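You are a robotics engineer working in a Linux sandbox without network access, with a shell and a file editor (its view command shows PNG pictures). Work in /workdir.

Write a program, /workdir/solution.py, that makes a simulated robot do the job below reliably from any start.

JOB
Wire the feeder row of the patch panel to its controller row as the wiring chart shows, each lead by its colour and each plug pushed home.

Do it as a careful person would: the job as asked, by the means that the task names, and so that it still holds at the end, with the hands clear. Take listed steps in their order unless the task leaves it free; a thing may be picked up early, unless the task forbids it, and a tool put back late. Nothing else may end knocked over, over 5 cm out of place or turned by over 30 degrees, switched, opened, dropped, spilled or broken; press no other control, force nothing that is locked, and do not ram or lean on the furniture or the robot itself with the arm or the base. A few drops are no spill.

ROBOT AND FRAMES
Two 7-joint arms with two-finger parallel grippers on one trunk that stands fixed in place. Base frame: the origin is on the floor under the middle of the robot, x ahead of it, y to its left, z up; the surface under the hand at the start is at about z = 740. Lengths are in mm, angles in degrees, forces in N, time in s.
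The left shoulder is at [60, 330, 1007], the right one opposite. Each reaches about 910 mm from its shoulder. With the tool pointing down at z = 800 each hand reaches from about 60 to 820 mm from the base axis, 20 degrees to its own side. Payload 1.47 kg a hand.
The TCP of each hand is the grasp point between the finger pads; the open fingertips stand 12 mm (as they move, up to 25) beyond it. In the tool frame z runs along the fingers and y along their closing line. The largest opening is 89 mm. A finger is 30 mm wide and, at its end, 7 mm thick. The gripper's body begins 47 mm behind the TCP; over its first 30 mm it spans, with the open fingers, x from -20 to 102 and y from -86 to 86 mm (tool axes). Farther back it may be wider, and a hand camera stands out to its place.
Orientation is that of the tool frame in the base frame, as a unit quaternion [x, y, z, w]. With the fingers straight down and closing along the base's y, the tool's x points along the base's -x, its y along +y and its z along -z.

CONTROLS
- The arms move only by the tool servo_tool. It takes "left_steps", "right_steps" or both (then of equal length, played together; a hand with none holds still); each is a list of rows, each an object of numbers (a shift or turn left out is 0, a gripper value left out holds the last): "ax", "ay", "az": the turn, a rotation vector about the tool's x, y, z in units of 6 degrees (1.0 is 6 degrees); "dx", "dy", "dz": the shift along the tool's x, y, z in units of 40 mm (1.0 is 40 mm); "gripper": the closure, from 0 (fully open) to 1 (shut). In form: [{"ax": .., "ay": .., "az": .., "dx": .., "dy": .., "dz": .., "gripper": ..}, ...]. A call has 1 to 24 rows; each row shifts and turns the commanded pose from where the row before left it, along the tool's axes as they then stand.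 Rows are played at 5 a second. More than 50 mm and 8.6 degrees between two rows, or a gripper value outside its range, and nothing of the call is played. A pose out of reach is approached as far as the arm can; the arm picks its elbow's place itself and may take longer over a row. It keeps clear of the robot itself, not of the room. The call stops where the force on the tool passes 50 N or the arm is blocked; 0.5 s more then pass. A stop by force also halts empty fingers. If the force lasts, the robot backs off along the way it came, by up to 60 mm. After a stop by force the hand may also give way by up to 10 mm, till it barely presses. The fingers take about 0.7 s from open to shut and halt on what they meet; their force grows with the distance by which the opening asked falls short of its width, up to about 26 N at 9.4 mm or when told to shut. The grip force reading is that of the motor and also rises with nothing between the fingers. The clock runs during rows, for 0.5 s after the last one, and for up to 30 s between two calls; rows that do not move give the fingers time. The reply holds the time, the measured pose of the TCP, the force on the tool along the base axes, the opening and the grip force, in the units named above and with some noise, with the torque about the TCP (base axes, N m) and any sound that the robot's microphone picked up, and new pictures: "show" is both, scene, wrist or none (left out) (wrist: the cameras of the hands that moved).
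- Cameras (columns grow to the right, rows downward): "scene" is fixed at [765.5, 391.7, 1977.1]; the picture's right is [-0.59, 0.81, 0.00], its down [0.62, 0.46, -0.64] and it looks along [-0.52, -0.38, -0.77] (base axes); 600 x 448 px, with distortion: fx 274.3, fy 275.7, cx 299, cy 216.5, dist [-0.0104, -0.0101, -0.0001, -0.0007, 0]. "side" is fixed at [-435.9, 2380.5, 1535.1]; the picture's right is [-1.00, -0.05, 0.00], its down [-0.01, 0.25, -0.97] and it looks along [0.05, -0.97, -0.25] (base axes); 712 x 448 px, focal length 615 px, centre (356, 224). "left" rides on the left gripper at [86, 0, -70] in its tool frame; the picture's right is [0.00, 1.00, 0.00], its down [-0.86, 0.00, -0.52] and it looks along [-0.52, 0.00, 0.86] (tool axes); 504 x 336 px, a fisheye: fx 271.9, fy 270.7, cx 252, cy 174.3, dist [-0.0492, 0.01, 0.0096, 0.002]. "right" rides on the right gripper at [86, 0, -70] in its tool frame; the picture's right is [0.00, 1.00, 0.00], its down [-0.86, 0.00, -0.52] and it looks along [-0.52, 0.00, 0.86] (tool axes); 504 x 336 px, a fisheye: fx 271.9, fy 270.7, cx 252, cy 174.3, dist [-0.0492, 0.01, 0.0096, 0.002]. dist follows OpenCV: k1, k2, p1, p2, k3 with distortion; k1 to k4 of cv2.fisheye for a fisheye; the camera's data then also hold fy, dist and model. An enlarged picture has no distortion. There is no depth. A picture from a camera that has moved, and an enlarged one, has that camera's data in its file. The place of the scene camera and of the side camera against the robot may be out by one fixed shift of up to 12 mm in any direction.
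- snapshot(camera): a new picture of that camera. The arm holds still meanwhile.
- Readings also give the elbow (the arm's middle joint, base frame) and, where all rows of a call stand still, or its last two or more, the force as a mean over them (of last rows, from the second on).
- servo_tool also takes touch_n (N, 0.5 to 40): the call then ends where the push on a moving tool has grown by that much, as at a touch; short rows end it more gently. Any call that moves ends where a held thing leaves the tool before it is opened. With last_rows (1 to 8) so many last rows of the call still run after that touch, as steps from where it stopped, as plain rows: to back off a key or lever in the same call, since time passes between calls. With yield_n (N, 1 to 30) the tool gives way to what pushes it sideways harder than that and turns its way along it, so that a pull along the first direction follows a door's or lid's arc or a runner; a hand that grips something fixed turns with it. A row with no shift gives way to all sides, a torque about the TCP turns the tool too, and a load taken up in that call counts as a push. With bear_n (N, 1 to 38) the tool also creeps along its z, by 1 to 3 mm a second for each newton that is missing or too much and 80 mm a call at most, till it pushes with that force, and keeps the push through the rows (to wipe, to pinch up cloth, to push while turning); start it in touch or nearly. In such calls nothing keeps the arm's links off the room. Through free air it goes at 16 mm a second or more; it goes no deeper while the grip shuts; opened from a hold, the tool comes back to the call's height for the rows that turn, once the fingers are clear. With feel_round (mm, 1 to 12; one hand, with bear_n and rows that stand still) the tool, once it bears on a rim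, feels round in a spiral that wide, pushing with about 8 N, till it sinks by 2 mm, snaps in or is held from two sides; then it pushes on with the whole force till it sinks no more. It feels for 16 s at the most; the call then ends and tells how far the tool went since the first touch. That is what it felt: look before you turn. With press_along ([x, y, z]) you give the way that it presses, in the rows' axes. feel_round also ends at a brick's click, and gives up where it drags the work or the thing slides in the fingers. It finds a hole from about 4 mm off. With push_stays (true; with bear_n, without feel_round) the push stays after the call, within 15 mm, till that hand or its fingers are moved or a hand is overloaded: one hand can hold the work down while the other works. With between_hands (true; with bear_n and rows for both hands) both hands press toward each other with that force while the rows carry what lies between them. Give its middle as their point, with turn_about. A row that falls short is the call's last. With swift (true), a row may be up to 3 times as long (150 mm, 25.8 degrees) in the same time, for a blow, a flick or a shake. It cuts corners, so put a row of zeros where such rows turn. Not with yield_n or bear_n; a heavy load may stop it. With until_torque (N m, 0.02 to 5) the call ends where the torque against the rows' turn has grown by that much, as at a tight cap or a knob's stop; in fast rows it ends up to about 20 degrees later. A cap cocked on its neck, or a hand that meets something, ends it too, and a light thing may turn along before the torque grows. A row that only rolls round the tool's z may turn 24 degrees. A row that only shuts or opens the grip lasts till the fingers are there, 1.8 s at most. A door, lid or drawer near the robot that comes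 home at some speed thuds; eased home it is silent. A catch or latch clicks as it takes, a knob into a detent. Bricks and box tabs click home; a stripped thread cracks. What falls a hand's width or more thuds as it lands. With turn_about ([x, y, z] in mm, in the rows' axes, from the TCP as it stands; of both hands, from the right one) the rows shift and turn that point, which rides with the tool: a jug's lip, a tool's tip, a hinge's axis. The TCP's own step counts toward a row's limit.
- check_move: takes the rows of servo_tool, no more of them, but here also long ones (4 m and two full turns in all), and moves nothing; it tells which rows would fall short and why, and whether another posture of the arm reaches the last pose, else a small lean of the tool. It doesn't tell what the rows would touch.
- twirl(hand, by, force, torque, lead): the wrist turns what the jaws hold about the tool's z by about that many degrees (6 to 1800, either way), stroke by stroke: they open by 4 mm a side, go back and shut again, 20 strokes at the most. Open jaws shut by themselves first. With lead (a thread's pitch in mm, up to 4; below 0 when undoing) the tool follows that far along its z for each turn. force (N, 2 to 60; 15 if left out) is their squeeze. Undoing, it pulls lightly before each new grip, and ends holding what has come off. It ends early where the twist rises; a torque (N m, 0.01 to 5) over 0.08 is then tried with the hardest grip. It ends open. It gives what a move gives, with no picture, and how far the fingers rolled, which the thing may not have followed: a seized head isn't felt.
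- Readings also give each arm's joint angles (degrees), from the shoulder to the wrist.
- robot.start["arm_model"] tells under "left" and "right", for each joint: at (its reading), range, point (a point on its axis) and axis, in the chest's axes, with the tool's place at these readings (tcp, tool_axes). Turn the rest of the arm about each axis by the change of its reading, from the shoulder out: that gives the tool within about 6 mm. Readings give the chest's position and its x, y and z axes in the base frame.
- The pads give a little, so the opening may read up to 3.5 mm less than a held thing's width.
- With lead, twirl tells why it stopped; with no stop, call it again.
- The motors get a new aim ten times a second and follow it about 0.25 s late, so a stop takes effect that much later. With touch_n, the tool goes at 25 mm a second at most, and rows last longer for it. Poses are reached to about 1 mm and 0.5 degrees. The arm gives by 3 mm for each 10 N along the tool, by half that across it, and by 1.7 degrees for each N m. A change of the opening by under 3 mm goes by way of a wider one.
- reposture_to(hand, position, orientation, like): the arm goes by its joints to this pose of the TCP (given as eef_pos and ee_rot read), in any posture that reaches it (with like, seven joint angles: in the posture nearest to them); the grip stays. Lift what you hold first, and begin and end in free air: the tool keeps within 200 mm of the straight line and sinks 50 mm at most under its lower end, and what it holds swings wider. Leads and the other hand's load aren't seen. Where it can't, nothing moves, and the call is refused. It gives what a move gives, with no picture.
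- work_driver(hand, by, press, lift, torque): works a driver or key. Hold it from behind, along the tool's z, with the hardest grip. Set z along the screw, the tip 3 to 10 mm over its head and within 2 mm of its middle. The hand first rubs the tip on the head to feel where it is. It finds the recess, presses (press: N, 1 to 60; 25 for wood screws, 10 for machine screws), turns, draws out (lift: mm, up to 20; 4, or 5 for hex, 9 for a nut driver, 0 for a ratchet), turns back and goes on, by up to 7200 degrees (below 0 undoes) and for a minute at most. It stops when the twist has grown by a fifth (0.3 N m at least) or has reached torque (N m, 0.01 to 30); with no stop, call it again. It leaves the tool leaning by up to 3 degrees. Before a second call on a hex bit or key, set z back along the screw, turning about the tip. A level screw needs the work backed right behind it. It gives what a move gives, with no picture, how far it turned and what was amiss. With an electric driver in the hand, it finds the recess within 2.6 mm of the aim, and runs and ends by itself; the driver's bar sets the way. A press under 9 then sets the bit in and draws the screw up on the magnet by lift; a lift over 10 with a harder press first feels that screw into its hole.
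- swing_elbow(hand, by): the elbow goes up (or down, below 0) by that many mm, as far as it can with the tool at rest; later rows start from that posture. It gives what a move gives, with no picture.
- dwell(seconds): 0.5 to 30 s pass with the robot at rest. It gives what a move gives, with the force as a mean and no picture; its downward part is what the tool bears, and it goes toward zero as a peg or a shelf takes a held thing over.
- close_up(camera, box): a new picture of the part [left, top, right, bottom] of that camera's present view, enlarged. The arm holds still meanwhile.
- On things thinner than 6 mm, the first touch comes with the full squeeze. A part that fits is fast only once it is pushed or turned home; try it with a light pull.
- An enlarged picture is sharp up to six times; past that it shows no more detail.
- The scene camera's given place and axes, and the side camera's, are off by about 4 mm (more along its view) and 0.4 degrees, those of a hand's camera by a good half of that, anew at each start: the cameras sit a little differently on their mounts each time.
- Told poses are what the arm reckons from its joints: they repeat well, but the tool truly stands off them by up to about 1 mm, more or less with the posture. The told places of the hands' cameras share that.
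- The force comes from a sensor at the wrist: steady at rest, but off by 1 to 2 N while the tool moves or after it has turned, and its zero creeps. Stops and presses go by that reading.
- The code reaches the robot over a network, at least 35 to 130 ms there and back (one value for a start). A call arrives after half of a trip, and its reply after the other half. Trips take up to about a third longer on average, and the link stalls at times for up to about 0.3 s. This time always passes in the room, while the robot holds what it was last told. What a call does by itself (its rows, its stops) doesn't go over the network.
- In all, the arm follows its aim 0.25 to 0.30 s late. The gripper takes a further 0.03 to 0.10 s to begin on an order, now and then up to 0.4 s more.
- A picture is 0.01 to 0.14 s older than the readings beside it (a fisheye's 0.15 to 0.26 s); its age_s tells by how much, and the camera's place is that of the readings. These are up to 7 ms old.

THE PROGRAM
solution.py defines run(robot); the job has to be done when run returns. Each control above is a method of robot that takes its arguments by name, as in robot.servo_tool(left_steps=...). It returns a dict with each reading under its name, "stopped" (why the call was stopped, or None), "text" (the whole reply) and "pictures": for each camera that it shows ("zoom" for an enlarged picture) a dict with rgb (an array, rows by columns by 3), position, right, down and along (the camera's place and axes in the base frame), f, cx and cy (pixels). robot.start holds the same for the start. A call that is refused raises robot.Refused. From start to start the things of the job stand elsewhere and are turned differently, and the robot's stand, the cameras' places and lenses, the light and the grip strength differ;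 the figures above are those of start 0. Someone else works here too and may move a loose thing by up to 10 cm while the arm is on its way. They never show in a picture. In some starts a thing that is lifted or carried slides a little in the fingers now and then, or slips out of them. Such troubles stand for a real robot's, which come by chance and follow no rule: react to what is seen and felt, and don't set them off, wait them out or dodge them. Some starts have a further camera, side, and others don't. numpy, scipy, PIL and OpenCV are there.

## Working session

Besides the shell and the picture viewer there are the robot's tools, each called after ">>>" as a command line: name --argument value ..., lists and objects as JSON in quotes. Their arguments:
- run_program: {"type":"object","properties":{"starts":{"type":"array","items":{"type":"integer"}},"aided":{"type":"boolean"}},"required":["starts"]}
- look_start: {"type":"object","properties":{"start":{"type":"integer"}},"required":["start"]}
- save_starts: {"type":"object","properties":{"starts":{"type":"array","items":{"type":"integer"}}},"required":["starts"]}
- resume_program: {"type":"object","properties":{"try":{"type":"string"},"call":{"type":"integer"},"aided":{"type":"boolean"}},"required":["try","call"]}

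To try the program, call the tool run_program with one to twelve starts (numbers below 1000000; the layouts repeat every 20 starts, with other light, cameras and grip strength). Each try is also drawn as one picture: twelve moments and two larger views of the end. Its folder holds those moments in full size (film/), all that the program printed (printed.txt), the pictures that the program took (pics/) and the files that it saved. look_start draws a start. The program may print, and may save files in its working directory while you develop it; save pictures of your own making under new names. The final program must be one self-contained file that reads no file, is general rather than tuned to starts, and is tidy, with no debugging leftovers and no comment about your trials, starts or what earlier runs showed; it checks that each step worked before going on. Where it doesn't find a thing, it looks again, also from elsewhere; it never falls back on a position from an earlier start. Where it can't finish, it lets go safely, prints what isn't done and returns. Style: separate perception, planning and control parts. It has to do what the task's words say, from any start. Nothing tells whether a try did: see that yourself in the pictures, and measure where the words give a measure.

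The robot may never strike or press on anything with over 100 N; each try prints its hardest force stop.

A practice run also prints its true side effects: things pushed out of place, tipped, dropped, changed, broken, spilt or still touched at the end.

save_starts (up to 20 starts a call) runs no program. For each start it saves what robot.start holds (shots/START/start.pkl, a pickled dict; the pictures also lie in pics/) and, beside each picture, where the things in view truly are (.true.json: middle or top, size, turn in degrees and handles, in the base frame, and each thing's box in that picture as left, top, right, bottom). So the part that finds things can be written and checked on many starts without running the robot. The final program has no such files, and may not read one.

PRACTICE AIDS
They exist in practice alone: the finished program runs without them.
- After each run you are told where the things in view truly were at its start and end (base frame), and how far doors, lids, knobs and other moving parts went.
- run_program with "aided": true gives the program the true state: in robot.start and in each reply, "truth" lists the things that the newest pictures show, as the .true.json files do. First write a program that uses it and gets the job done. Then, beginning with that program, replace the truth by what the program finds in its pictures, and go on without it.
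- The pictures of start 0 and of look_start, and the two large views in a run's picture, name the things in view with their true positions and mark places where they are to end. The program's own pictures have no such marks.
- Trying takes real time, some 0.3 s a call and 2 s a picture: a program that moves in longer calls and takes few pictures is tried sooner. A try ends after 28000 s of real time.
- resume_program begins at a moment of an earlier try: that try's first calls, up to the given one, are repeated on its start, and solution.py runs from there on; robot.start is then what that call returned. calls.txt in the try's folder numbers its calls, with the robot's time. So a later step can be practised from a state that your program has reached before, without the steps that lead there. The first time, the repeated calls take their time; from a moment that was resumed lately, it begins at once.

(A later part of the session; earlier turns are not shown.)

```bash
cd /workdir && cat src/f_plan.py src/g_control.py
```

```text
# --------------------------------------------------------------------------------------
# Planning
# --------------------------------------------------------------------------------------

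# A plug goes in upright between fingers that lean, so that its cable passes the gripper's body.
LEAN = 35.0
LEAN_LIMITS = (22.0, 43.0)
GOOD_GRIP = Plug(np.array([4.0, 0.0, 22.1]), np.array([np.sin(np.radians(LEAN)), 0.0, np.cos(np.radians(LEAN))]))
PICK_OPENING = 20.0
PARKING = {hand: Pose(np.array([380.0, SIDE[hand] * 340, 1050.0]), 0.0) for hand in HANDS}

Pick = namedtuple("Pick", "cost hand facing plug")


def lean_of(grip):
    """The angle from the fingers to a held plug's pin, positive towards the camera."""
    return float(np.degrees(np.arctan2(grip.axis[0], grip.axis[2])))


def facing_of(grip):
    return 1.0 if grip.axis[0] >= 0 else -1.0


def can_go_home(grip):
    """Whether a plug held so can be pushed home with the fingers and the camera clear of the panel."""
    corner = np.array([FINGER_HALF_WIDTH, 0.0, FINGER_END])
    proud = BARREL_FACE - (corner - grip.middle) @ grip.axis
    return LEAN_LIMITS[0] <= lean_of(grip) <= LEAN_LIMITS[1] and proud >= 2 and grip.middle[2] < FINGER_END + 4


def upright(grip, tip, yaw):
    """The pose that holds a plug upright with its tip at a given place."""
    return Pose.placing(grip.tip, tip, yaw, -float(np.clip(lean_of(grip), *LEAN_LIMITS)))


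def round_plug(plug, yaw):
    """The pose that takes a good grip on a plug whose pin points down."""
    tilt = np.degrees(np.arctan2(plug.axis @ heading(yaw), -plug.axis[2]))
    return Pose.placing(GOOD_GRIP.middle, plug.middle, yaw, float(np.clip(tilt, -12, 15)) - LEAN)


def viewpoint(point, distance, yaw=0.0, pitch=0.0):
    """The pose whose camera sees a point from this far, clear of the fingers."""
    return Pose.placing(CAMERA_IN_TOOL + distance * unit([-0.3, 0, 0.95]), point, yaw, pitch)


class Plan:
    """Which hand does what, and where.

    A lead is lifted by one plug and hung at a station behind the panel. The other hand takes the hanging
    plug, and then the first plug is let hang and taken anew, so that both can be plugged in.
    """

    def __init__(self, panel, chart, shoulders):
        self.panel, self.chart, self.shoulders = panel, chart, shoulders
        feeder_hand = "right" if panel.middle[1] > 0 else "left"
        self.hands = feeder_hand, OTHER[feeder_hand]
        # At the feeder row the camera stands low over the next sockets, so those have to be empty still.
        self.order = sorted(chart.wiring, key=lambda colour: -SIDE[feeder_hand] * chart.wiring[colour][FEEDER])
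        self.station = np.array([panel.middle[0] + PANEL_HALF[0] + 90, 0.0, panel.table + 85])

    def socket(self, colour, row):
        return self.panel.sockets[row, self.chart.wiring[colour][row]]

    def yaw(self, row):
        return self.panel.yaw + SIDE[self.hands[row]] * (90 if row == FEEDER else 30)

    def spare_reach(self, hand, pose):
        wrist = pose.to_base((0, 0, -247)) - self.shoulders[hand]
        return 648 - np.hypot(np.hypot(*wrist[:2]) - 76, wrist[2])

    def within_reach(self, hand, pose):
        inward = unit((self.shoulders[hand] - pose.position) * [1, 1, 0])
        shifts = [pose.shifted(by * inward) for by in range(0, 300, 10)]
        return next((shift for shift in shifts if self.spare_reach(hand, shift) > 25), pose)

    # Lying leads

    def overviews(self, round_number):
        """Poses of both hands from which the table is searched; each round has other ones."""
        ahead, aside = ((160, 170), (40, 270), (200, 300))[round_number % 3]
        return [{hand: self.within_reach(hand, Pose.placing(
            CAMERA_IN_TOOL, self.panel.place((ahead, SIDE[hand] * aside, 310)), 0, pitch)) for hand in HANDS}
            for pitch in (5, 38)]

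    def over_plug(self, hand, facing, plug):
        """The pose that closes on a lying plug, with the fingertips just above any cable beside it."""
        level = self.panel.top if self.panel.distance(plug.middle) < 0 else self.panel.table
        towards = azimuth(plug.middle - self.shoulders[hand])
        pose = Pose(np.array([*plug.middle[:2], level + 4.5 + FINGER_END]), unwrap(azimuth(facing * plug.axis), towards))
        if self.spare_reach(hand, pose.shifted(90 * UP)) > 15:
            return pose
        pitch, roll = 9 * heading(towards - pose.yaw)[:2]
        return Pose.placing((0, 0, FINGER_END), (*plug.middle[:2], level + 4.5), pose.yaw, pitch, roll)

    def picks(self, plug, clutter_cost):
        """The ways to pick up a lying plug."""
        ways = []
        for hand in HANDS:
            for facing in (1.0, -1.0):
                pose = self.over_plug(hand, facing, plug)
                spare = self.spare_reach(hand, pose.shifted(90 * UP))
                twist = abs(pose.yaw - azimuth(plug.middle - self.shoulders[hand]))
                camera = pose.position + 115 * heading(pose.yaw)
                if spare < 5 or twist > 160 or self.chart.clearance(camera) < -50:
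                    continue
                cost = clutter_cost + 0.3 * ramp(spare, 60, 5) + 0.2 * ramp(twist, 120, 160) + 0.1 * (facing < 0) \
                    + max(0.0, -SIDE[hand] * plug.middle[1]) / 300 + 0.3 * ramp(self.panel.distance(camera), 30, 0)
                if self.panel.distance(plug.middle) > 0:
                    corners = [(x, y, 0) for x in (-15, 15) for y in (-22, 22)]
                    gap = self.panel.distance(pose.to_base(corners)).min()
                    cost += 0.2 * ramp(gap, 30, 4) + 3 * ramp(gap, 4, -2)
                ways.append(Pick(cost, hand, facing, plug))
        return ways

    # The station

    def at_station(self, hand, facing, aside, height, lean):
        """A pose on the hand's own side of the station, leaning away from the other hand."""
        position = self.station + [0, SIDE[hand] * aside, height]
        yaw = facing * SIDE[hand] * 90
        poses = [Pose(position, yaw, -facing * lean, -np.sign(yaw) * roll) for roll in (0, 8, 16, 24)]
        return next((pose for pose in poses if self.spare_reach(hand, pose) > 35), poses[-1])

    def hanger(self, hand, grip):
        """The pose from which the lead's other plug hangs at the station."""
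        return self.at_station(hand, facing_of(grip), 55, 268 if abs(lean_of(grip)) > 60 else 232, 0)

    def way_to_station(self, hand, pose, grip):
        """The poses that lift a lead and carry it there, round the panel."""
        goal = self.hanger(hand, grip)
        high = self.within_reach(hand, pose.shifted((goal.position[2] + 20 - pose.position[2]) * UP))
        path = [pose.shifted(90 * UP)] * int(high.position[2] - pose.position[2] > 120) + [high]
        ahead, aside, height = self.panel.local(high.position)
        if ahead < PANEL_HALF[0] + 60 and abs(aside) > PANEL_HALF[1]:
            corner = self.panel.place((PANEL_HALF[0] + 90, np.sign(aside) * max(abs(aside), 250), height))
            path.append(self.within_reach(hand, high._replace(position=corner)))
        return path + [goal]

    def watching(self, hand, point):
        """The pose from which a hand watches a hanging plug."""
        return Pose.placing(CAMERA_IN_TOOL, point + [0, SIDE[hand] * 180, 126], SIDE[hand] * 90, -LEAN)

    # The panel

    def way_to_panel(self, colour, grips):
        """The poses that bring the feeder plug over its socket, while the other plug waits behind it."""
        first, second = self.hands
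        socket, yaw = self.socket(colour, FEEDER), self.yaw(FEEDER)
        waiting = socket + np.array([130, SIDE[second] * 70, 0]) @ self.panel.axes
        paths = {hand: [upright(grips[hand], self.station + [0, SIDE[hand] * 80, 95], SIDE[hand] * 90)]
                 for hand in HANDS}
        for heights in ((140, 140), (50, 100)):
            paths[first].append(upright(grips[first], socket + 40 * heading(yaw) + heights[0] * UP, yaw))
            paths[second].append(upright(grips[second], waiting + heights[1] * UP, SIDE[second] * 60))
        return paths


# --------------------------------------------------------------------------------------
# Control
# --------------------------------------------------------------------------------------

class Rig:
    """The robot's arms and hand cameras."""

    def __init__(self, robot):
        self.robot = robot
        self.state = robot.start
        self.sounds = []
        self.lenses = {hand: Lens() for hand in HANDS}
        chest = np.array(robot.start["chest position"], float)
        self.shoulders = {hand: chest + robot.start["arm_model"][hand]["point"][0] for hand in HANDS}
        self.yaws = {hand: 0.0 for hand in HANDS}
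        self.first_poses = {hand: self.pose(hand) for hand in HANDS}

    # Readings

    def _note(self, reply):
        self.state = {**self.state, **reply}
        self.sounds += [line for line in reply["text"].splitlines() if line.startswith("heard")]
        return reply

    def heard(self, word, since):
        return any(word in line for line in self.sounds[since:])

    def pose(self, hand):
        axes = Rotation.from_quat(self.state[hand + "_ee_rot"]).as_matrix()
        yaw, pitch, roll = Rotation.from_matrix(axes * [1.0, -1.0, -1.0]).as_euler("ZYX", degrees=True)
        return Pose(np.array(self.state[hand + "_eef_pos"], float), unwrap(yaw, self.yaws[hand]), -pitch, roll)

    def force(self, hand):
        return np.array(self.state[hand + "_wrist_force"], float)

    def opening(self, hand):
        return self.state[hand + "_opening"]

    def holds_plug(self, hand):
        return 10 < self.opening(hand) < 17

    def look(self, hand):
        return View(self._note(self.robot.snapshot(camera=hand))["pictures"][hand], self.lenses[hand])

    def look_at(self, hand, points, margin=14):
        """An enlarged picture of these points."""
        first, then, now = self.robot.start["pictures"][hand], self.first_poses[hand], self.pose(hand)
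        moved = {key: now.axes @ then.axes.T @ first[key] for key in ("right", "down", "along")}
        moved["position"] = now.to_base(then.to_tool(first["position"]))
        box = View({**first, **moved}, self.lenses[hand]).box_round(points, margin)
        return View(self._note(self.robot.close_up(camera=hand, box=box))["pictures"]["zoom"], self.lenses[hand])

    # Motion

    def play(self, rows, **options):
        steps = {hand + "_steps": hand_rows for hand, hand_rows in rows.items()}
        return self._note(self.robot.servo_tool(**steps, **options))

    def wait(self, seconds):
        self._note(self.robot.dwell(seconds=seconds))

    def grip(self, hand, opening):
        self.play({hand: [{"gripper": 1 - opening / FULL_OPENING}]})

    @staticmethod
    def _row(start, end):
        shift = start.to_tool(end.position) / 40
        turn = Rotation.from_matrix(start.axes.T @ end.axes).as_rotvec(degrees=True) / 6
        return dict(zip(("dx", "dy", "dz", "ax", "ay", "az"), map(float, (*shift, *turn))))

    def move(self, paths, step=35.0, openings=None, settle=False, **options):
        """Takes each hand through its poses, the hands in step. Returns why it stopped, or None."""
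        paths = {hand: [path] if isinstance(path, Pose) else list(path) for hand, path in paths.items()}
        tracks = {hand: [self.pose(hand)] for hand in paths}
        for goals in zip(*paths.values()):
            legs = [(tracks[hand], tracks[hand][-1], goal) for hand, goal in zip(paths, goals)]
            count = int(np.ceil(max(max(np.linalg.norm(b.position - a.position) / step,
                                        np.linalg.norm(np.subtract(b[1:], a[1:])) / 6.5, 1e-3)
                                    for _, a, b in legs)))
            for track, a, b in legs:
                track += [a.towards(b, (k + 1) / count) for k in range(count)]
        for track in tracks.values():
            track += track[-1:] * (2 if settle else 0)
        for first in range(0, len(next(iter(tracks.values()))) - 1, 24):
            parts = {hand: track[first:first + 25] for hand, track in tracks.items()}
            rows = {hand: [self._row(a, b) for a, b in zip(part, part[1:])] for hand, part in parts.items()}
            for hand, opening in (openings or {}).items():
                rows[hand][0]["gripper"] = 1 - opening / FULL_OPENING
            stopped = self.play(rows, **options)["stopped"]
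            for hand, part in parts.items():
                self.yaws[hand] = part[len(part) // 2 if stopped else -1].yaw
                self.yaws[hand] = self.pose(hand).yaw
            if stopped:
                return stopped
        return None

    def go(self, paths, **options):
        """Like move, but the hands have to arrive."""
        stopped = self.move(paths, **options)
        if stopped:
            raise Trouble(f"a move was stopped: {stopped}")
        for hand, path in paths.items():
            goal, pose = path if isinstance(path, Pose) else path[-1], self.pose(hand)
            if np.linalg.norm(pose.position - goal.position) > 12 or np.abs(np.subtract(pose[1:], goal[1:])).max() > 6:
                raise Trouble(f"the {hand} arm fell short")

    def feel_for_hole(self, hand):
        down = [float(v) for v in -UP @ self.pose(hand).axes]
        self.play({hand: [{"dz": 0.0}] * 3}, bear_n=14, feel_round=4, press_along=down)

    def straighten(self, hand, pose):
        """Goes to a pose in free air by the joints, into a posture with the elbow up."""
        towards = azimuth(pose.position - self.shoulders[hand])
        like = [-SIDE[hand] * towards, 0, 0, 110, 0, 80, SIDE[hand] * (pose.yaw - towards)]
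        try:
            self._note(self.robot.reposture_to(
                hand=hand, position=[float(v) for v in pose.position], like=[float(v) for v in like],
                orientation=[float(v) for v in Rotation.from_matrix(pose.axes).as_quat()]))
        except self.robot.Refused as refusal:
            raise Trouble(f"the {hand} arm cannot change its posture: {refusal}") from refusal
        self.yaws[hand] = pose.yaw
```

```bash
cd /workdir && cat src/h_job.py
```

```text
# --------------------------------------------------------------------------------------
# The job
# --------------------------------------------------------------------------------------

def park(rig, hand):
    """Takes an empty hand up and out of the way."""
    pose = rig.pose(hand)
    if np.linalg.norm(pose.position - PARKING[hand].position) < 10:
        return
    path = [pose.shifted((980 - pose.position[2]) * UP)] if pose.position[2] < 960 else []
    rig.move({hand: path + [PARKING[hand]]}, step=45)
    rig.straighten(hand, PARKING[hand])


def look_for_panel(rig):
    for hand, place in (("left", (520, 80, 1130)), ("right", (480, -120, 1130)), ("left", (620, 150, 1160))):
        park(rig, OTHER[hand])
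        rig.go({hand: Pose.placing(CAMERA_IN_TOOL, place, 0)}, step=45, settle=True, openings={hand: FULL_OPENING})
        panel = find_panel(rig.look(hand))
        if panel is not None:
            return panel
    raise Trouble("the panel was not found")


def measure_panel(rig, panel):
    """Measures the panel, and with it how both cameras sit and how they see colours."""
    views = []
    for distance in (260, 220):
        for hand in HANDS:
            park(rig, OTHER[hand])
            for yaw, pitch in ((0, 25), (0, -10), (80, 0), (-50, 10)):
                rig.move({hand: viewpoint(panel.middle, distance, SIDE[hand] * yaw, pitch)}, step=45, settle=True,
                         openings={hand: FULL_OPENING})
                views.append((hand, rig.look(hand)))
        fitted = calibrate(views, panel)
        if fitted is not None:
            panel, mounts = fitted
            for hand, lens in rig.lenses.items():
                lens.mount = mounts[hand]
                lens.gain = white_balance([view for owner, view in views if owner == hand], panel)
            dbg('panel', panel.middle, panel.yaw, mounts)
            return panel
    raise Trouble("the sockets could not be measured")


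def look_at_chart(rig, panel):
    for hand, place, pitch in (("right", (90, 0, 330), 66), ("right", (60, 0, 360), 58), ("left", (110, 0, 340), 62)):
        park(rig, OTHER[hand])
        rig.move({hand: Pose.placing(CAMERA_IN_TOOL, panel.place(place), 0, pitch)}, step=45, settle=True)
        chart = read_chart(rig.look(hand), panel)
        if chart is not None:
            dbg('chart', chart)
            return chart
    raise Trouble("the chart could not be read")


class Table:
    """Finds leads that lie about."""

    def __init__(self, rig, plan):
        self.rig, self.plan = rig, plan
        self.views = []

    def scan(self, round_number=0):
        self.views = []
        for poses in self.plan.overviews(round_number):
            self.rig.move(poses, step=45, settle=True, openings=dict.fromkeys(HANDS, FULL_OPENING))
            self.views += [self.rig.look(hand) for hand in HANDS]

    def candidates(self, views, colour):
        found = [item for view in views for item in find_lying(view, colour, self.plan.panel, self.plan.chart)]
        return sorted(found, key=lambda item: -item[0])

    def confirm(self, hand, colour, plug):
        """The plug and the clutter round it as an enlarged picture shows them, or None if it is no plug."""
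        view = self.rig.look_at(hand, plug.ends, 22)
        plug, support = refine_lying(view, colour, plug)
        dbg('confirm', plug, round(support, 2), round(clutter(view, plug, colour), 2))
        return (plug, clutter(view, plug, colour)) if support > 0.5 else None

    def inspect(self, colour, place):
        hand = "left" if place[1] > 0 else "right"
        park(self.rig, OTHER[hand])
        self.rig.move({hand: self.plan.within_reach(hand, viewpoint(place, 260, 0, 15))}, step=45, settle=True,
                      openings={hand: FULL_OPENING})
        near = [plug for _, plug in self.candidates([self.rig.look(hand)], colour)
                if np.linalg.norm(plug.middle - place) < 220]
        return [seen for seen in (self.confirm(hand, colour, plug) for plug in near[:3]) if seen is not None]

    def find(self, colour):
        """The plugs of a lead, each with the clutter round it."""
        for round_number in range(4):
            if round_number:
                for hand in HANDS:
                    park(self.rig, hand)
                self.scan(round_number - 1)
            visited = []
            for score, plug in self.candidates(self.views, colour):
                if len(visited) < 3 and all(np.linalg.norm(plug.middle - place) > 80 for place in visited):
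                    dbg('candidate', colour, round(score, 2), plug)
                    visited.append(plug.middle)
                    plugs = self.inspect(colour, plug.middle)
                    if plugs:
                        return plugs
        raise Trouble("it was not found")


class Lead:
    """Takes one lead from the table to its two sockets."""

    def __init__(self, rig, plan, table, colour):
        self.rig, self.plan, self.table, self.colour = rig, plan, table, colour
        self.grips = {}
        self.seated = set()
        self.tried = []

    def wire(self):
        for _ in range(10):
            try:
                self.next_step()
            except Trouble as trouble:
                print(f"{self.colour} lead: {trouble}")
                self.regroup()
            if len(self.seated) == 2:
                return True
        return False

    def next_step(self):
        awkward = [hand for hand, grip in self.grips.items() if not can_go_home(grip)]
        dbg('STEP', self.colour, self.seated, self.grips, awkward)
        if self.seated:
            if self.grips:
                self.plug_controller_end()
            else:
                self.unplug_feeder_end()
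        elif not self.grips:
            self.pick_up()
        elif len(self.grips) == 1:
            self.hang()
        elif awkward:
            self.let_hang(min(awkward, key=lambda hand: self.rig.pose(hand).position[2]))
        else:
            self.plug_feeder_end()

    def regroup(self):
        """Takes the hands that hold no plug out of the way."""
        for hand in HANDS:
            if hand not in self.grips or not self.rig.holds_plug(hand):
                self.withdraw(hand)

    def withdraw(self, hand):
        self.grips.pop(hand, None)
        if self.rig.opening(hand) < 24:
            self.rig.grip(hand, 26)
        pose = self.rig.pose(hand)
        if pose.position[2] < self.plan.panel.top + 120:
            self.rig.move({hand: pose.shifted(-70 * pose.axes[:, 2])}, step=20)
        park(self.rig, hand)

    def close_on(self, hand, grip):
        self.rig.grip(hand, 0)
        if not self.rig.holds_plug(hand):
            raise Trouble(f"the {hand} fingers closed to {self.rig.opening(hand):.0f} mm, not on a plug")
        self.grips[hand] = grip

    def check_grip(self, hand, also=()):
        """Looks how the plug sits in the fingers now. Returns the picture."""
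        if not self.rig.holds_plug(hand):
            raise Trouble(f"the plug slipped from the {hand} hand")
        pose = self.rig.pose(hand)
        view = self.rig.look_at(hand, [*self.grips[hand].in_base(pose).ends, *also])
        grip, support = refine_held(view, self.grips[hand], pose)
        dbg('held', hand, grip.middle, round(lean_of(grip), 1), 'tip', grip.tip, round(support, 2))
        if support > 0.5:
            self.grips[hand] = grip
        return view

    # From the table to both hands

    def pick_up(self):
        rig, plan = self.rig, self.plan
        picks = [pick for plug, mess in self.table.find(self.colour) for pick in plan.picks(plug, 2 * mess)]
        if not picks:
            raise Trouble("it lies out of reach")
        _, hand, facing, plug = min(picks, key=lambda pick: pick.cost + 0.5 * sum(
            np.linalg.norm(pick.plug.middle - place) < 12 for place in self.tried))
        dbg('pick', hand, facing, plug, [round(p.cost, 2) for p in picks])
        self.tried.append(plug.middle)
        park(rig, OTHER[hand])
        pose = plan.over_plug(hand, facing, plug)
        rig.go({hand: [plan.within_reach(hand, pose.shifted(200 * UP)), pose.shifted(85 * UP)]}, step=45, settle=True,
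               openings={hand: FULL_OPENING})
        seen = self.table.confirm(hand, self.colour, plug)
        if seen is None or seen[0].axis @ plug.axis < 0.8:
            raise Trouble("its plug is no longer where it was seen")
        pose = plan.over_plug(hand, facing, seen[0])
        rig.go({hand: pose.shifted(24 * UP)}, step=20, openings={hand: PICK_OPENING})
        rig.move({hand: pose}, step=4, touch_n=7)
        if rig.pose(hand).position[2] > pose.position[2] + 4:
            raise Trouble("something lies in the fingers' way")
        self.close_on(hand, seen[0].in_tool(rig.pose(hand)))

    def hang(self):
        """Hangs the lead at the station, and takes its free plug with the other hand."""
        (holder, grip), = self.grips.items()
        pose = self.rig.pose(holder)
        if np.linalg.norm(pose.position - self.plan.hanger(holder, grip).position) > 15:
            self.rig.go({holder: self.plan.way_to_station(holder, pose, grip)}, step=25)
        self.catch(OTHER[holder])

    def let_hang(self, hand):
        """Lowers the plug in this hand to the station, lets it hang from the other one and takes it anew."""
        rig, plan, keeper = self.rig, self.plan, OTHER[hand]
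        facing = facing_of(self.grips[hand])
        paths = {hand: [plan.at_station(hand, facing, 25, 25, LEAN)], keeper: [plan.hanger(keeper, self.grips[keeper])]}
        if rig.pose(hand).position[2] > rig.pose(keeper).position[2] - 100:
            for each, path in paths.items():
                path.insert(0, plan.at_station(each, facing_of(self.grips[each]), 90, 115, 15))
        rig.go(paths, step=25)
        rig.grip(hand, 50)
        del self.grips[hand]
        if facing < 0:
            rig.go({hand: [plan.at_station(hand, way, 150, 105, LEAN) for way in (-1, 1)]})
        self.catch(hand)

    def watch(self, hand):
        """The hanging plug, once it hangs still."""
        rig, plan = self.rig, self.plan
        for shift in ((0, 0, 0), (0, 0, 60), (30, 40 * SIDE[hand], 20)):
            rig.go({hand: plan.watching(hand, plan.station + shift)}, settle=True, openings={hand: FULL_OPENING})
            plug = find_hanging(rig.look(hand), self.colour, plan.station + shift)
            dbg('hanging', plug)
            for _ in range(6 if plug is not None else 0):
                before = plug
                plug, support = refine_hanging(rig.look_at(hand, plug.ends, 24), self.colour, plug)
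                dbg('  zoom', plug, round(support, 2))
                if support < 0.45:
                    break
                if np.linalg.norm(plug.middle - before.middle) < 2.5:
                    return plug
                rig.wait(0.6)
        raise Trouble("its free plug was not seen hanging")

    def catch(self, hand):
        rig, yaw = self.rig, SIDE[hand] * 90
        plug = self.watch(hand)
        rig.go({hand: round_plug(plug, yaw).shifted(45 * heading(yaw))}, step=25, settle=True, openings={hand: 44})
        closer, support = refine_hanging(rig.look_at(hand, plug.ends, 20), self.colour, plug, 3.0)
        dbg('  near', closer, round(support, 2))
        if support > 0.5:
            plug = Plug(closer.middle, plug.axis)
        rig.go({hand: round_plug(plug, yaw)}, step=12, settle=True)
        self.close_on(hand, GOOD_GRIP)
        self.check_grip(hand)

    # From both hands into the sockets

    def plug_feeder_end(self):
        self.rig.go(self.plan.way_to_panel(self.colour, self.grips), step=30, settle=True)
        self.plug_in(FEEDER)

    def plug_controller_end(self):
        hand, yaw = self.plan.hands[CONTROLLER], self.plan.yaw(CONTROLLER)
        above = self.plan.socket(self.colour, CONTROLLER) + 40 * heading(yaw)
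        self.rig.go({hand: [upright(self.grips[hand], above + height * UP, yaw) for height in (90, 50)]},
                    step=25, settle=True)
        self.plug_in(CONTROLLER)

    def depth(self, hand):
        """How far the held plug's tip is below the panel's top."""
        return self.plan.panel.top - self.rig.pose(hand).to_base(self.grips[hand].tip)[2]

    def plug_in(self, row):
        """Brings the plug in low from the side, which sweeps other cables off the socket, and pushes it home."""
        rig, hand = self.rig, self.plan.hands[row]
        socket, yaw = self.plan.socket(self.colour, row), self.plan.yaw(row)
        beside = socket + 40 * heading(yaw)
        for sweep in (5.5, 2.0, 2.0):
            self.check_grip(hand)
            rig.go({hand: [upright(self.grips[hand], tip, yaw)
                           for tip in (beside + sweep * UP, socket + sweep * UP, socket + 5.5 * UP)]},
                   step=12, settle=True)
            hole = locate_socket(self.check_grip(hand, [socket - 9 * heading(yaw), socket + 9 * heading(yaw)]), socket)
            dbg('hole', hole - socket)
            if self.push_home(hand, hole, yaw):
                self.seated.add(row)
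                self.withdraw(hand)
                return
            pose = rig.pose(hand)
            rig.go({hand: [pose.shifted(25 * UP), upright(self.grips[hand], beside + 50 * UP, yaw)]}, step=8, settle=True)
        raise Trouble("a plug would not go home")

    def push_home(self, hand, hole, yaw):
        """Pushes the plug into the hole under it. Tells whether its catch took."""
        rig, grip, since = self.rig, self.grips[hand], len(self.rig.sounds)
        rig.go({hand: upright(grip, hole + 3 * UP, yaw)}, settle=True)
        unloaded = rig.force(hand)
        rig.move({hand: upright(grip, hole - 8 * UP, yaw)}, step=1.5, touch_n=9)
        dbg('entered', round(self.depth(hand), 1), rig.force(hand) - unloaded, rig.pose(hand).to_base(grip.tip) - hole)
        if self.depth(hand) < 3.5:
            rig.feel_for_hole(hand)
            dbg('felt', round(self.depth(hand), 1), rig.force(hand) - unloaded, rig.pose(hand).to_base(grip.tip) - hole)
            if self.depth(hand) < 3.5:
                return False
        for _ in range(10):
            load = rig.force(hand) - unloaded
            if rig.heard("snap", since) and load[2] > 6:
                return True
            if load[2] > 24 or self.depth(hand) > 19:
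                break
            stride = 4.0 if self.depth(hand) < 6.5 else 2.5
            rig.move({hand: rig.pose(hand).shifted(0.15 * load * [1, 1, 0] - stride * UP)}, step=1.5)
            dbg('pushed', round(self.depth(hand), 1), rig.force(hand) - unloaded, rig.pose(hand).to_base(grip.tip) - hole, rig.sounds[since:])
        return rig.heard("snap", since)

    def unplug_feeder_end(self):
        """Takes the feeder plug out again, so that the lead can be hung and its loose plug caught."""
        rig, hand, yaw = self.rig, self.plan.hands[FEEDER], self.plan.yaw(FEEDER)
        pose = round_plug(Plug(self.plan.socket(self.colour, FEEDER) + BARREL_FACE * UP, -UP), yaw)
        back = pose.shifted(40 * heading(yaw))
        rig.go({hand: [back.shifted(150 * UP), back.shifted(5 * UP)]}, openings={hand: 30})
        rig.go({hand: pose}, step=8, settle=True)
        self.close_on(hand, GOOD_GRIP)
        rig.move({hand: pose.shifted(25 * UP)}, step=3)
        if not rig.holds_plug(hand):
            raise Trouble("the feeder plug did not come out")
        self.seated.clear()


def run(robot):
    rig = Rig(robot)
    for hand in HANDS:
        rig.straighten(hand, PARKING[hand])
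    panel = measure_panel(rig, look_for_panel(rig))
    plan = Plan(panel, look_at_chart(rig, panel), rig.shoulders)
    table = Table(rig, plan)
    park(rig, "right")
    table.scan()
    for colour in plan.order[:LIMIT]:
        if not Lead(rig, plan, table, colour).wire():
            print(f"not done: the {colour} lead")
```

```bash
cd /workdir && cat src/c_panel.py src/d_colour.py src/e_plug.py src/e_sight.py
```

```text
# --------------------------------------------------------------------------------------
# Perception: the panel
# --------------------------------------------------------------------------------------

class Panel:
    """The panel's top. Its first axis points away from the robot, its second to the left."""

    def __init__(self, middle, yaw):
        self.middle, self.yaw = np.asarray(middle, float), yaw
        self.axes = np.array([heading(yaw), heading(yaw + 90), UP])
        self.top = self.middle[2]
        self.table = self.top - PANEL_HEIGHT
        rows, columns = np.indices((2, COLUMNS))
        self.sockets = self.place(np.stack(
            [(rows - 0.5) * ROW_GAP, ((COLUMNS - 1) / 2 - columns) * SOCKET_PITCH, 0 * rows], -1))

    def place(self, local):
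        return self.middle + np.asarray(local, float) @ self.axes

    def local(self, points):
        return (np.asarray(points, float) - self.middle) @ self.axes.T

    def distance(self, points):
        """Level distance from the panel's walls, below 0 within them."""
        beyond = np.abs(self.local(points)[..., :2]) - PANEL_HALF
        return np.linalg.norm(np.maximum(beyond, 0), axis=-1) + np.minimum(beyond.max(-1), 0)


def find_panel(view):
    """The panel whose grid of sockets best explains the dark discs in the picture, or None."""
    height = TABLE_HEIGHT + PANEL_HEIGHT
    level = Map(view, (450, 0, height), (300, 450))
    grey = level.rgb.mean(-1)
    score = (1 - ring_mean(grey, 0, 7) / (ring_mean(grey, 11, 14) + 10)) * level.seen
    discs = level.place(peaks(score, 15, 0.3, 80))
    best, most = None, 10.0
    for first in discs:
        for second in discs:
            span = second - first
            gaps = round(np.linalg.norm(span) / SOCKET_PITCH)
            if not 3 <= gaps < COLUMNS or abs(np.linalg.norm(span) / gaps - SOCKET_PITCH) > 3 \
                    or span[1] <= abs(span[0]):
                continue
            offsets = Panel(np.zeros(3), azimuth(span) - 90).sockets * np.linalg.norm(span) / gaps / SOCKET_PITCH
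            for anchor in offsets[:, gaps:].reshape(-1, 3):
                miss = np.linalg.norm((first - anchor + offsets)[..., None, :] - discs, axis=-1).min(-1)
                count = np.maximum(1 - (miss / 6) ** 2, 0).sum()
                if count > most:
                    best, most = Panel(first - anchor, azimuth(span) - 90), count
    return best


def fit_socket(view, guess, search=6.0):
    """Middle and radius of a socket's dark disc on the level of the guess, or None."""
    level = Map(view, guess, (search + 14, search + 14), 0.5)
    grey = level.rgb.mean(-1)
    score = 1 - ring_mean(grey, 8, 16) / (ring_mean(grey, 20, 24) + 10)
    score[np.linalg.norm(level.points - guess, axis=-1) > search] = 0
    if score.max() < 0.25:
        return None
    middle = level.place(np.unravel_index(score.argmax(), score.shape))
    spokes = np.array([heading(a) for a in np.arange(0, 360, 5)])
    radii = np.arange(-3, 3.01, 0.1) + SOCKET_RADIUS
    design = np.column_stack([spokes[:, :2], np.ones(len(spokes))])
    for _ in range(2):
        pixels = view.project(middle + spokes[:, None] * radii[:, None])
        rise = ndimage.gaussian_filter1d(view.sample(pixels).mean(-1), 3, order=1, mode="nearest")
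        where, strength = crest(rise)
        found = radii[0] + 0.1 * where
        usable = view.inside(pixels).all(1) & (strength > 0.25 * np.percentile(strength, 75))
        if usable.mean() < 0.6:
            return None
        fit = least_squares(lambda x: (design @ x - found)[usable], [0, 0, SOCKET_RADIUS],
                            loss="cauchy", f_scale=0.15)
        middle = middle + [*fit.x[:2], 0]
    if np.sum(np.abs(fit.fun) < 0.5) < 0.55 * len(spokes) or abs(fit.x[2] - SOCKET_RADIUS) > 1.0:
        return None
    return middle, fit.x[2]


def sight_sockets(view, panel):
    """The pixel of each free socket that the picture shows, by row and column."""
    sights = {}
    for index in np.ndindex(2, COLUMNS):
        if view.inside(view.project(panel.sockets[index]), 10):
            disc = fit_socket(view, panel.sockets[index], 9.0)
            if disc is not None:
                sights[index] = view.project(disc[0])
    return sights


def calibrate(views, panel):
    """Fits the panel's place and both cameras' mounts to the sockets in views of (hand, View)."""
    sighted = [(hand, view, sight_sockets(view, panel)) for hand, view in views]
    sighted = [item for item in sighted if len(item[2]) >= 5]
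    if any(sum(item[0] == hand for item in sighted) < 2 for hand in HANDS):
        return None
    spread = np.tile([2.5, 2.5, 5.0, 0.25, 0.25, 0.25], 2)

    def unpack(x):
        return Panel(x[:3], x[3]), dict(zip(HANDS, x[4:16].reshape(2, 6))), x[16:].reshape(-1, 3)

    def residuals(x):
        trial, mounts, arm_errors = unpack(x)
        parts = [x[4:16] / spread, arm_errors.ravel() / 0.6]
        for (hand, view, sights), arm_error in zip(sighted, arm_errors):
            view.remount(mounts[hand])
            places = np.array([trial.sockets[index] for index in sights]) + arm_error
            parts.append((view.project(places) - list(sights.values())).ravel() / 0.3)
        return np.concatenate(parts)

    start = np.concatenate([panel.middle, [panel.yaw], np.zeros(12 + 3 * len(sighted))])
    fit = least_squares(residuals, start, loss="soft_l1", f_scale=2.0, x_scale="jac")
    return unpack(fit.x)[:2] if np.median(np.abs(fit.fun)) < 2 else None


# --------------------------------------------------------------------------------------
# Perception: colours
# --------------------------------------------------------------------------------------

PANEL_GREY = 200.0
# Hue, the farthest it may be off, and the least saturation, with the panel's grey taken as neutral.
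HUES = {"red": (3, 13, 0.50), "orange": (24, 12, 0.58), "yellow": (49, 14, 0.52),
        "green": (130, 30, 0.35), "blue": (223, 24, 0.28), "purple": (274, 26, 0.28)}
COLOURS = (*HUES, "white")


def ramp(values, zero, one):
    return np.clip((values - zero) / (one - zero), 0, 1)


def likeness(rgb, colour):
    """How much each pixel looks like a lead of this colour, or like the table, from 0 to 1."""
    hue, saturation, value = np.moveaxis(cv2.cvtColor(rgb, cv2.COLOR_RGB2HSV), -1, 0)
    if colour == "white":
        greenness = (rgb[..., 1] - rgb[..., ::2].mean(-1)) / (value + 1)
        return ramp(saturation, 0.25, 0.15) * ramp(greenness, 0.13, 0.07) * ramp(value, 60, 90)
    if colour == "table":
        return ramp(np.abs(hue - 135), 50, 35) * ramp(saturation, 0.08, 0.14) * ramp(saturation, 0.48, 0.38)
    middle, reach, least = HUES[colour]
    off = np.abs((hue - middle + 180) % 360 - 180)
    return ramp(off, reach, 0.65 * reach) * ramp(saturation * value / (value + 10), least - 0.07, least + 0.07) \
        * ramp(value, 15, 35)


def white_balance(views, panel):
    """The gain for each channel that makes the panel's grey half neutral in these views."""
    between = (panel.sockets[CONTROLLER:, 1:] + panel.sockets[CONTROLLER:, :-1]) / 2
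    return PANEL_GREY / np.median(np.concatenate([view.sample(view.project(between))[0] for view in views]), axis=0)


# --------------------------------------------------------------------------------------
# Perception: plugs
# --------------------------------------------------------------------------------------

# Profiles of a plug's parts: distance from the barrel's middle towards the pin, and radius.
BARREL_RADIUS = 7.0
BARREL_FACE = 14.5
PIN_TIP = 30.0
PROFILES = {"pin": ((BARREL_FACE, 2.0), (PIN_TIP - 0.8, 2.0), (PIN_TIP, 1.2)),
            "barrel": ((BARREL_FACE, 6.0), (13.5, BARREL_RADIUS), (-14.5, BARREL_RADIUS), (-16.0, 5.5)),
            "sleeve": ((-16.0, 4.0), (-24.0, 2.65)),
            "cable": ((-23.0, 3.5), (-40.0, 6.0))}
ALL_PARTS = ("pin", "barrel", "sleeve")


class Plug(namedtuple("Plug", "middle axis")):
    """The middle of a plug's barrel, and the direction in which its pin points."""

    def at(self, distance):
        return self.middle + distance * self.axis

    @property
    def tip(self):
        return self.at(PIN_TIP)

    @property
    def ends(self):
        return np.array([self.tip, self.at(-24)])

    @property
    def across(self):
        first = unit(np.cross(self.axis, np.eye(3)[np.abs(self.axis).argmin()]))
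        return np.array([first, np.cross(self.axis, first)])

    def surface(self, part):
        angles = np.linspace(0, 2 * np.pi, 48, endpoint=False)
        circle = np.column_stack([np.cos(angles), np.sin(angles)]) @ self.across
        return np.concatenate([self.at(distance) + radius * circle for distance, radius in PROFILES[part]])

    def in_tool(self, pose):
        return Plug(pose.to_tool(self.middle), self.axis @ pose.axes)

    def in_base(self, pose):
        return Plug(pose.to_base(self.middle), pose.axes @ self.axis)


def find_barrels(plane, colour, least=0.5):
    """Plugs of this colour that lie about in the plane of a Map, as (score, Plug), the best first."""
    like = likeness(cv2.GaussianBlur(plane.rgb, (0, 0), 0.8), colour) * plane.seen
    cells = np.moveaxis(np.indices((45, 45)) - 22.0, 0, -1)
    angles = np.arange(0, 180, 7.5)
    scores = []
    for angle in angles:
        along, across = cells @ heading(angle)[:2], cells @ heading(angle + 90)[:2]
        zones = [(np.abs(along) < 13) & (np.abs(across) < 5),
                 (np.abs(along) < 13) & (np.abs(np.abs(across) - 12) < 2),
                 (np.abs(np.abs(along) - 19.5) < 2) & (np.abs(np.abs(across) - 6.5) < 1.5)]
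        kernel = sum(weight * zone / zone.sum() for weight, zone in zip((1.0, -1.0, -0.3), zones))
        scores.append(cv2.filter2D(like, -1, kernel.astype(np.float32)))
    best = np.max(scores, axis=0)
    found = []
    for cell in peaks(best, 17, least, 24):
        if any(np.linalg.norm(plane.place(cell) - plug.middle) < 12 for _, plug in found):
            continue
        direction = heading(angles[np.argmax([score[tuple(cell)] for score in scores])])[:2]
        tails = [cable_length(like, cell, sign * direction) for sign in (1, -1)]
        if tails[0] > tails[1]:
            direction = -direction
        found.append((best[tuple(cell)] * (0.5 + 0.5 * max(tails)), Plug(plane.place(cell), direction @ plane.axes)))
    return sorted(found, key=lambda item: -item[0])


def cable_length(like, cell, direction):
    """The share of a fan behind a barrel that has a cable across it, from 0 to 1."""
    fan = np.array([heading(azimuth(direction) + turn)[:2] for turn in range(-35, 36, 5)])
    points = cell + 16 * direction + np.arange(2, 38, 2.0)[:, None, None] * fan
    return float(ramp(ndimage.map_coordinates(like, np.moveaxis(points, -1, 0), order=1).max(1), 0.05, 0.4).mean())


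def outline(view, plug, parts, spacing=1.0):
    """Points on the outline of these parts as the view shows it, their outward normals and their parts."""
    hulls = {}
    for part in PROFILES:
        points = plug.surface(part)
        pixels = view.project(points).astype(np.float32)
        corners = cv2.convexHull(pixels, returnPoints=False)[:, 0]
        hulls[part] = points[corners], pixels[corners]
    scale = view.focal[0] / np.linalg.norm(plug.middle - view.position)
    found = []
    for part in parts:
        points, pixels = (np.concatenate([loop, loop[:1]]) for loop in hulls[part])
        sides = np.diff(pixels, axis=0)
        run = np.concatenate([[0], np.cumsum(np.linalg.norm(sides, axis=1))])
        for position in np.interp(np.arange(0, run[-1], spacing * scale), run, np.arange(len(run))):
            k = int(position)
            pixel = pixels[k] + (position - k) * sides[k]
            if all(cv2.pointPolygonTest(hulls[other][1], pixel.tolist(), True) < -0.7 * scale
                   for other in PROFILES if other != part):
                found.append((points[k] + (position - k) * (points[k + 1] - points[k]),
                              unit([sides[k, 1], -sides[k, 0]]), part))
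    return [np.array(column) for column in zip(*found)]


def find_edges(view, like, points, normals, coloured, reach):
    """How far outward of each point the plug's edge lies, in mm, and whether there is one."""
    scale = view.focal[0] / np.linalg.norm(points - view.position, axis=1)
    offsets = np.arange(-reach - 1.5, reach + 1.51, 0.1)
    pixels = view.project(points)[:, None] + (normals * scale[:, None])[:, None] * offsets[:, None]
    blur = max(1.5, 8 / scale.mean())
    slope = np.linalg.norm(ndimage.gaussian_filter1d(view.sample(pixels), blur, axis=1, order=1), axis=-1)
    wide = blur + 4
    alike = view.sample(pixels, like)
    drop = -ndimage.gaussian_filter1d(alike, wide, axis=1, order=1) * wide * np.sqrt(2 * np.pi)
    drop[~coloured | (alike.min(1) > 0.5)] = np.exp(-0.5 * (offsets / reach) ** 2)
    where, strength = crest((slope * ramp(drop, 0.15, 0.5))[:, 14:-14])
    return offsets[14] + 0.1 * where, (strength * blur > 3) & view.inside(pixels).all(1), scale


def slide_onto_edges(view, plug, shifts, hidden):
    """The plug, moved by that one of the shifts which lays its outline on the most edges."""
    points, normals, _ = outline(view, plug, ALL_PARTS)
    points, normals = points[~hidden(points)], normals[~hidden(points)]
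    pixels = view.project(points + shifts[:, None])
    smooth = np.log(cv2.GaussianBlur(view.rgb, (0, 0), 1.5) + 20)
    step = view.sample(pixels + 2 * normals, smooth) - view.sample(pixels - 2 * normals, smooth)
    scores = np.minimum(np.linalg.norm(step, axis=-1) / 0.3, 1).mean(1)
    return Plug(plug.middle + shifts[scores.argmax()], plug.axis)


def fit_plug(view, colour, guess, spread, tilt, parts=("barrel", "sleeve"), reaches=(7, 4, 2, 1, 1), hidden=None):
    """Fits a plug's outline to the picture. Returns the plug and the share of its outline that was found.

    spread (mm) and tilt (rad) tell how far the guess may be off, as matrices whose rows are independent
    errors; hidden tells which points the picture cannot show. With no colour given, any edge counts.
    """
    like = likeness(cv2.GaussianBlur(view.rgb, (0, 0), 1.0), colour) if colour else np.ones_like(view.rgb[..., 0])
    spread, tilt = np.asarray(spread, float), np.asarray(tilt, float)
    errors = np.zeros(len(spread) + len(tilt))
    plug, support = guess, 0.0
    for reach in reaches:
        points, normals, owners = outline(view, plug, parts)
        if hidden is not None:
            shown = ~hidden(points)
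            points, normals, owners = points[shown], normals[shown], owners[shown]
        offsets, found, scale = find_edges(view, like, points, normals, owners != "pin", reach)
        if found.sum() < 10:
            return guess, 0.0
        moves = [*spread, *(np.cross(turn, points - plug.middle) for turn in tilt)]
        slopes = np.column_stack([((view.project(points + 1e-3 * move) - view.project(points)) * normals).sum(1)
                                  for move in moves]) * 1e3 / scale[:, None]
        change = np.zeros_like(errors)
        for tolerance in reach * np.array([1.0, 0.5, 0.25, 0.15, 0.15]):
            weights = found / (1 + ((offsets - slopes @ change) / tolerance) ** 2) ** 2 / (2 * tolerance) ** 2
            change = np.linalg.solve(slopes.T * weights @ slopes + np.eye(len(errors)),
                                     slopes.T @ (weights * offsets) - errors)
        errors += change
        plug = Plug(guess.middle + errors[:len(spread)] @ spread,
                    Rotation.from_rotvec(errors[len(spread):] @ tilt).apply(guess.axis))
        support = np.mean(found & (np.abs(offsets - slopes @ change) < np.maximum(0.35, 0.7 / scale)))
    return plug, float(support)


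def find_lying(view, colour, panel, chart):
    """The plugs of this colour that lie on the table or the panel, as (score, Plug)."""
    found = []
    for height, half in ((panel.table, (300, 520)), (panel.top, PANEL_HALF)):
        on_table = height < panel.top
        plane = Map(view, panel.place((100 * on_table, 0, height - panel.top + BARREL_RADIUS)), half)
        ground = ring_mean(likeness(plane.rgb, "table"), 12, 28)
        for score, plug in find_barrels(plane, colour):
            cell = tuple(np.round(plug.middle - plane.origin)[:2].astype(int))
            if on_table and (panel.distance(plug.middle) < 0 or chart.clearance(plug.middle) < 0 or ground[cell] < 0.25):
                continue
            if score > 0.55:
                found.append((score, plug))
    return found


def clutter(view, plug, colour):
    """How much of other things lies across a plug, or where the fingers come down beside it."""
    across = unit(np.cross(UP, plug.axis))
    plane = Map(view, plug.middle, (17, 20), 1.0, (plug.axis, across))
    along, aside = np.abs(np.indices(plane.seen.shape) - np.array([17, 20])[:, None, None])
    others = np.max([likeness(plane.rgb, other) for other in COLOURS if other != colour], axis=0)
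    beside = np.maximum(others, likeness(plane.rgb, colour))[aside > 10].mean()
    return beside + 3 * others[(aside < 7) & (along < 14)].mean()


def refine_lying(view, colour, plug):
    """A closer fit of a lying plug, whichever way it points, with the share of its outline found."""
    across = unit(np.cross(UP, plug.axis))
    fits = [fit_plug(view, colour, Plug(plug.middle, sign * plug.axis), np.diag([8.0, 8.0, 1.5]),
                     [0.3 * UP, 0.08 * across], reaches=(5, 3, 2, 1)) for sign in (1, -1)]
    return max(fits, key=lambda fit: fit[1])


def find_hanging(view, colour, expected):
    """The plug that hangs about the expected place, or None."""
    ahead = unit(expected - view.position)
    aside = unit(np.cross(ahead, UP))
    plane = Map(view, expected, (90, 90), 1.0, (aside, np.cross(aside, ahead)))
    fits = []
    for _, candidate in find_barrels(plane, colour, 0.35)[:4]:
        plug, support = refine_hanging(view, colour, Plug(candidate.middle, -UP), 30.0, (7, 7, 4, 2, 1, 1))
        if support > 0.55 and plug.axis[2] < -0.8 and np.linalg.norm(plug.middle - expected) < 90:
            fits.append((support, plug))
    return max(fits, key=lambda fit: fit[0])[1] if fits else None


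def refine_hanging(view, colour, plug, spread=10.0, reaches=(7, 4, 2, 1)):
    plug, _ = fit_plug(view, colour, plug, spread * np.eye(3), 0.2 * plug.across, reaches=reaches)
    return fit_plug(view, colour, plug, 3 * np.eye(3), 0.1 * plug.across, ALL_PARTS, (1.5, 1))


def refine_held(view, grip, pose):
    """Where a plug, given in the tool's frame, now sits between the pads, and the share of its outline found."""
    def hidden(points):
        local = pose.to_tool(points)
        return (local[:, 2] < FINGER_END) & (np.abs(local[:, 1]) > BARREL_RADIUS - 1.5)

    x, y, z = pose.axes.T
    plug = grip.in_base(pose)
    shifts = np.array([a * y + b * plug.axis for a in np.arange(-3, 3.1, 0.3) for b in np.arange(-9, 9.1, 0.3)])
    plug, support = fit_plug(view, None, slide_onto_edges(view, plug, shifts, hidden), [2 * x, 0.7 * y, 2 * z],
                             [0.1 * y, 0.02 * x], ALL_PARTS, (2, 1.2, 0.8, 0.6), hidden)
    return plug.in_tool(pose), support


def locate_socket(view, socket):
    """The socket's middle as this picture places it, or its known place if something covers it."""
    disc = fit_socket(view, socket)
    if disc is None:
        return socket
    ray = unit(disc[0] - view.position)
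    return view.position + ray * (ray @ (socket - view.position))


# --------------------------------------------------------------------------------------
# Perception: the chart
# --------------------------------------------------------------------------------------

CHART_LEAN = 35.0


class Chart(namedtuple("Chart", "wiring foot")):
    """The feeder and controller column of each colour, and the two ends of the chart's foot, left first."""

    def clearance(self, points):
        """How far in front of the chart's foot the points are."""
        return (np.asarray(points) - self.foot[0]) @ np.cross(unit(self.foot[1] - self.foot[0]), UP)


def chart_plane(view, middle, rightward):
    """The picture redrawn on a leaning sheet whose foot has this middle; rows run down the sheet."""
    upward = np.cos(np.radians(CHART_LEAN)) * UP + np.sin(np.radians(CHART_LEAN)) * np.cross(UP, rightward)
    return Map(view, middle + 120 * upward, (230, 330), 1.0, (-upward, rightward))


def find_foot(view, panel):
    """The left and the right end of the foot of the sheet behind the panel, or None."""
    plane = chart_plane(view, panel.place((300, 0, -PANEL_HEIGHT)), -panel.axes[1])
    smooth = cv2.GaussianBlur(plane.rgb, (0, 0), 1.0)
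    darkest, middle = smooth.min(-1), np.s_[130:330, 200:460]
    paper = plane.seen & (darkest > 0.5 * np.percentile(darkest[middle], 70)) & (darkest > 0.72 * smooth.max(-1)) \
        & (likeness(smooth, "table") < 0.5)
    paper = ndimage.binary_closing(ndimage.binary_opening(paper, iterations=2), np.ones((5, 5)))
    labels, count = ndimage.label(ndimage.binary_opening(paper, np.ones((15, 15))))
    if count == 0:
        return None
    cells = np.argwhere(labels == 1 + np.argmax(np.bincount(labels[middle].ravel(), minlength=count + 1)[1:]))
    cells = cells[cells[:, 0] > cells[:, 0].max() - 70]
    corners = cells[[np.argmax(cells @ way) for way in ((1, -1), (1, 1))]]
    foot = view.on_level(view.project(plane.place(corners)), panel.table)
    return foot if np.linalg.norm(foot[1] - foot[0]) > 250 else None


def read_chart(view, panel):
    """The chart, or None if it does not read as one lead to each socket.

    Its lower row of dots is the feeder's. The white line joins the two dots that no other colour takes.
    """
    foot = find_foot(view, panel)
    if foot is None:
        return None
    half = int(np.linalg.norm(foot[1] - foot[0]) / 2) - 10
    sheet = chart_plane(view, foot.mean(0), unit(foot[1] - foot[0])).rgb[80:335, max(330 - half, 0):331 + half]
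    ends = {}
    for colour in HUES:
        cells = np.argwhere(ring_mean(likeness(sheet, colour), 0, 5) > 0.75)
        if len(cells) < 50:
            return None
        ends[colour] = [cells[np.abs(cells[:, 0] - end) < 5].mean(0) for end in (cells[:, 0].max(), cells[:, 0].min())]
    dots = np.array(list(ends.values()))
    pitch = np.median(np.diff(np.sort(dots[..., 1], axis=0), axis=0), axis=0)
    exact = (dots[..., 1] - sheet.shape[1] / 2) / pitch + (COLUMNS - 1) / 2
    columns = np.round(exact).astype(int)
    spare = [set(range(COLUMNS)) - set(row) for row in columns.T]
    dbg('chart', np.abs(exact - columns).max().round(2), np.ptp(dots[..., 0], axis=0), dots[..., 0].mean(0), half)
    if np.abs(exact - columns).max() > 0.35 or np.ptp(dots[..., 0], axis=0).max() > 20 \
            or any(len(free) != 1 for free in spare):
        return None
    wiring = {colour: tuple(map(int, pair)) for colour, pair in zip(ends, columns)}
    wiring["white"] = tuple(free.pop() for free in spare)
    return Chart(wiring, foot)
```

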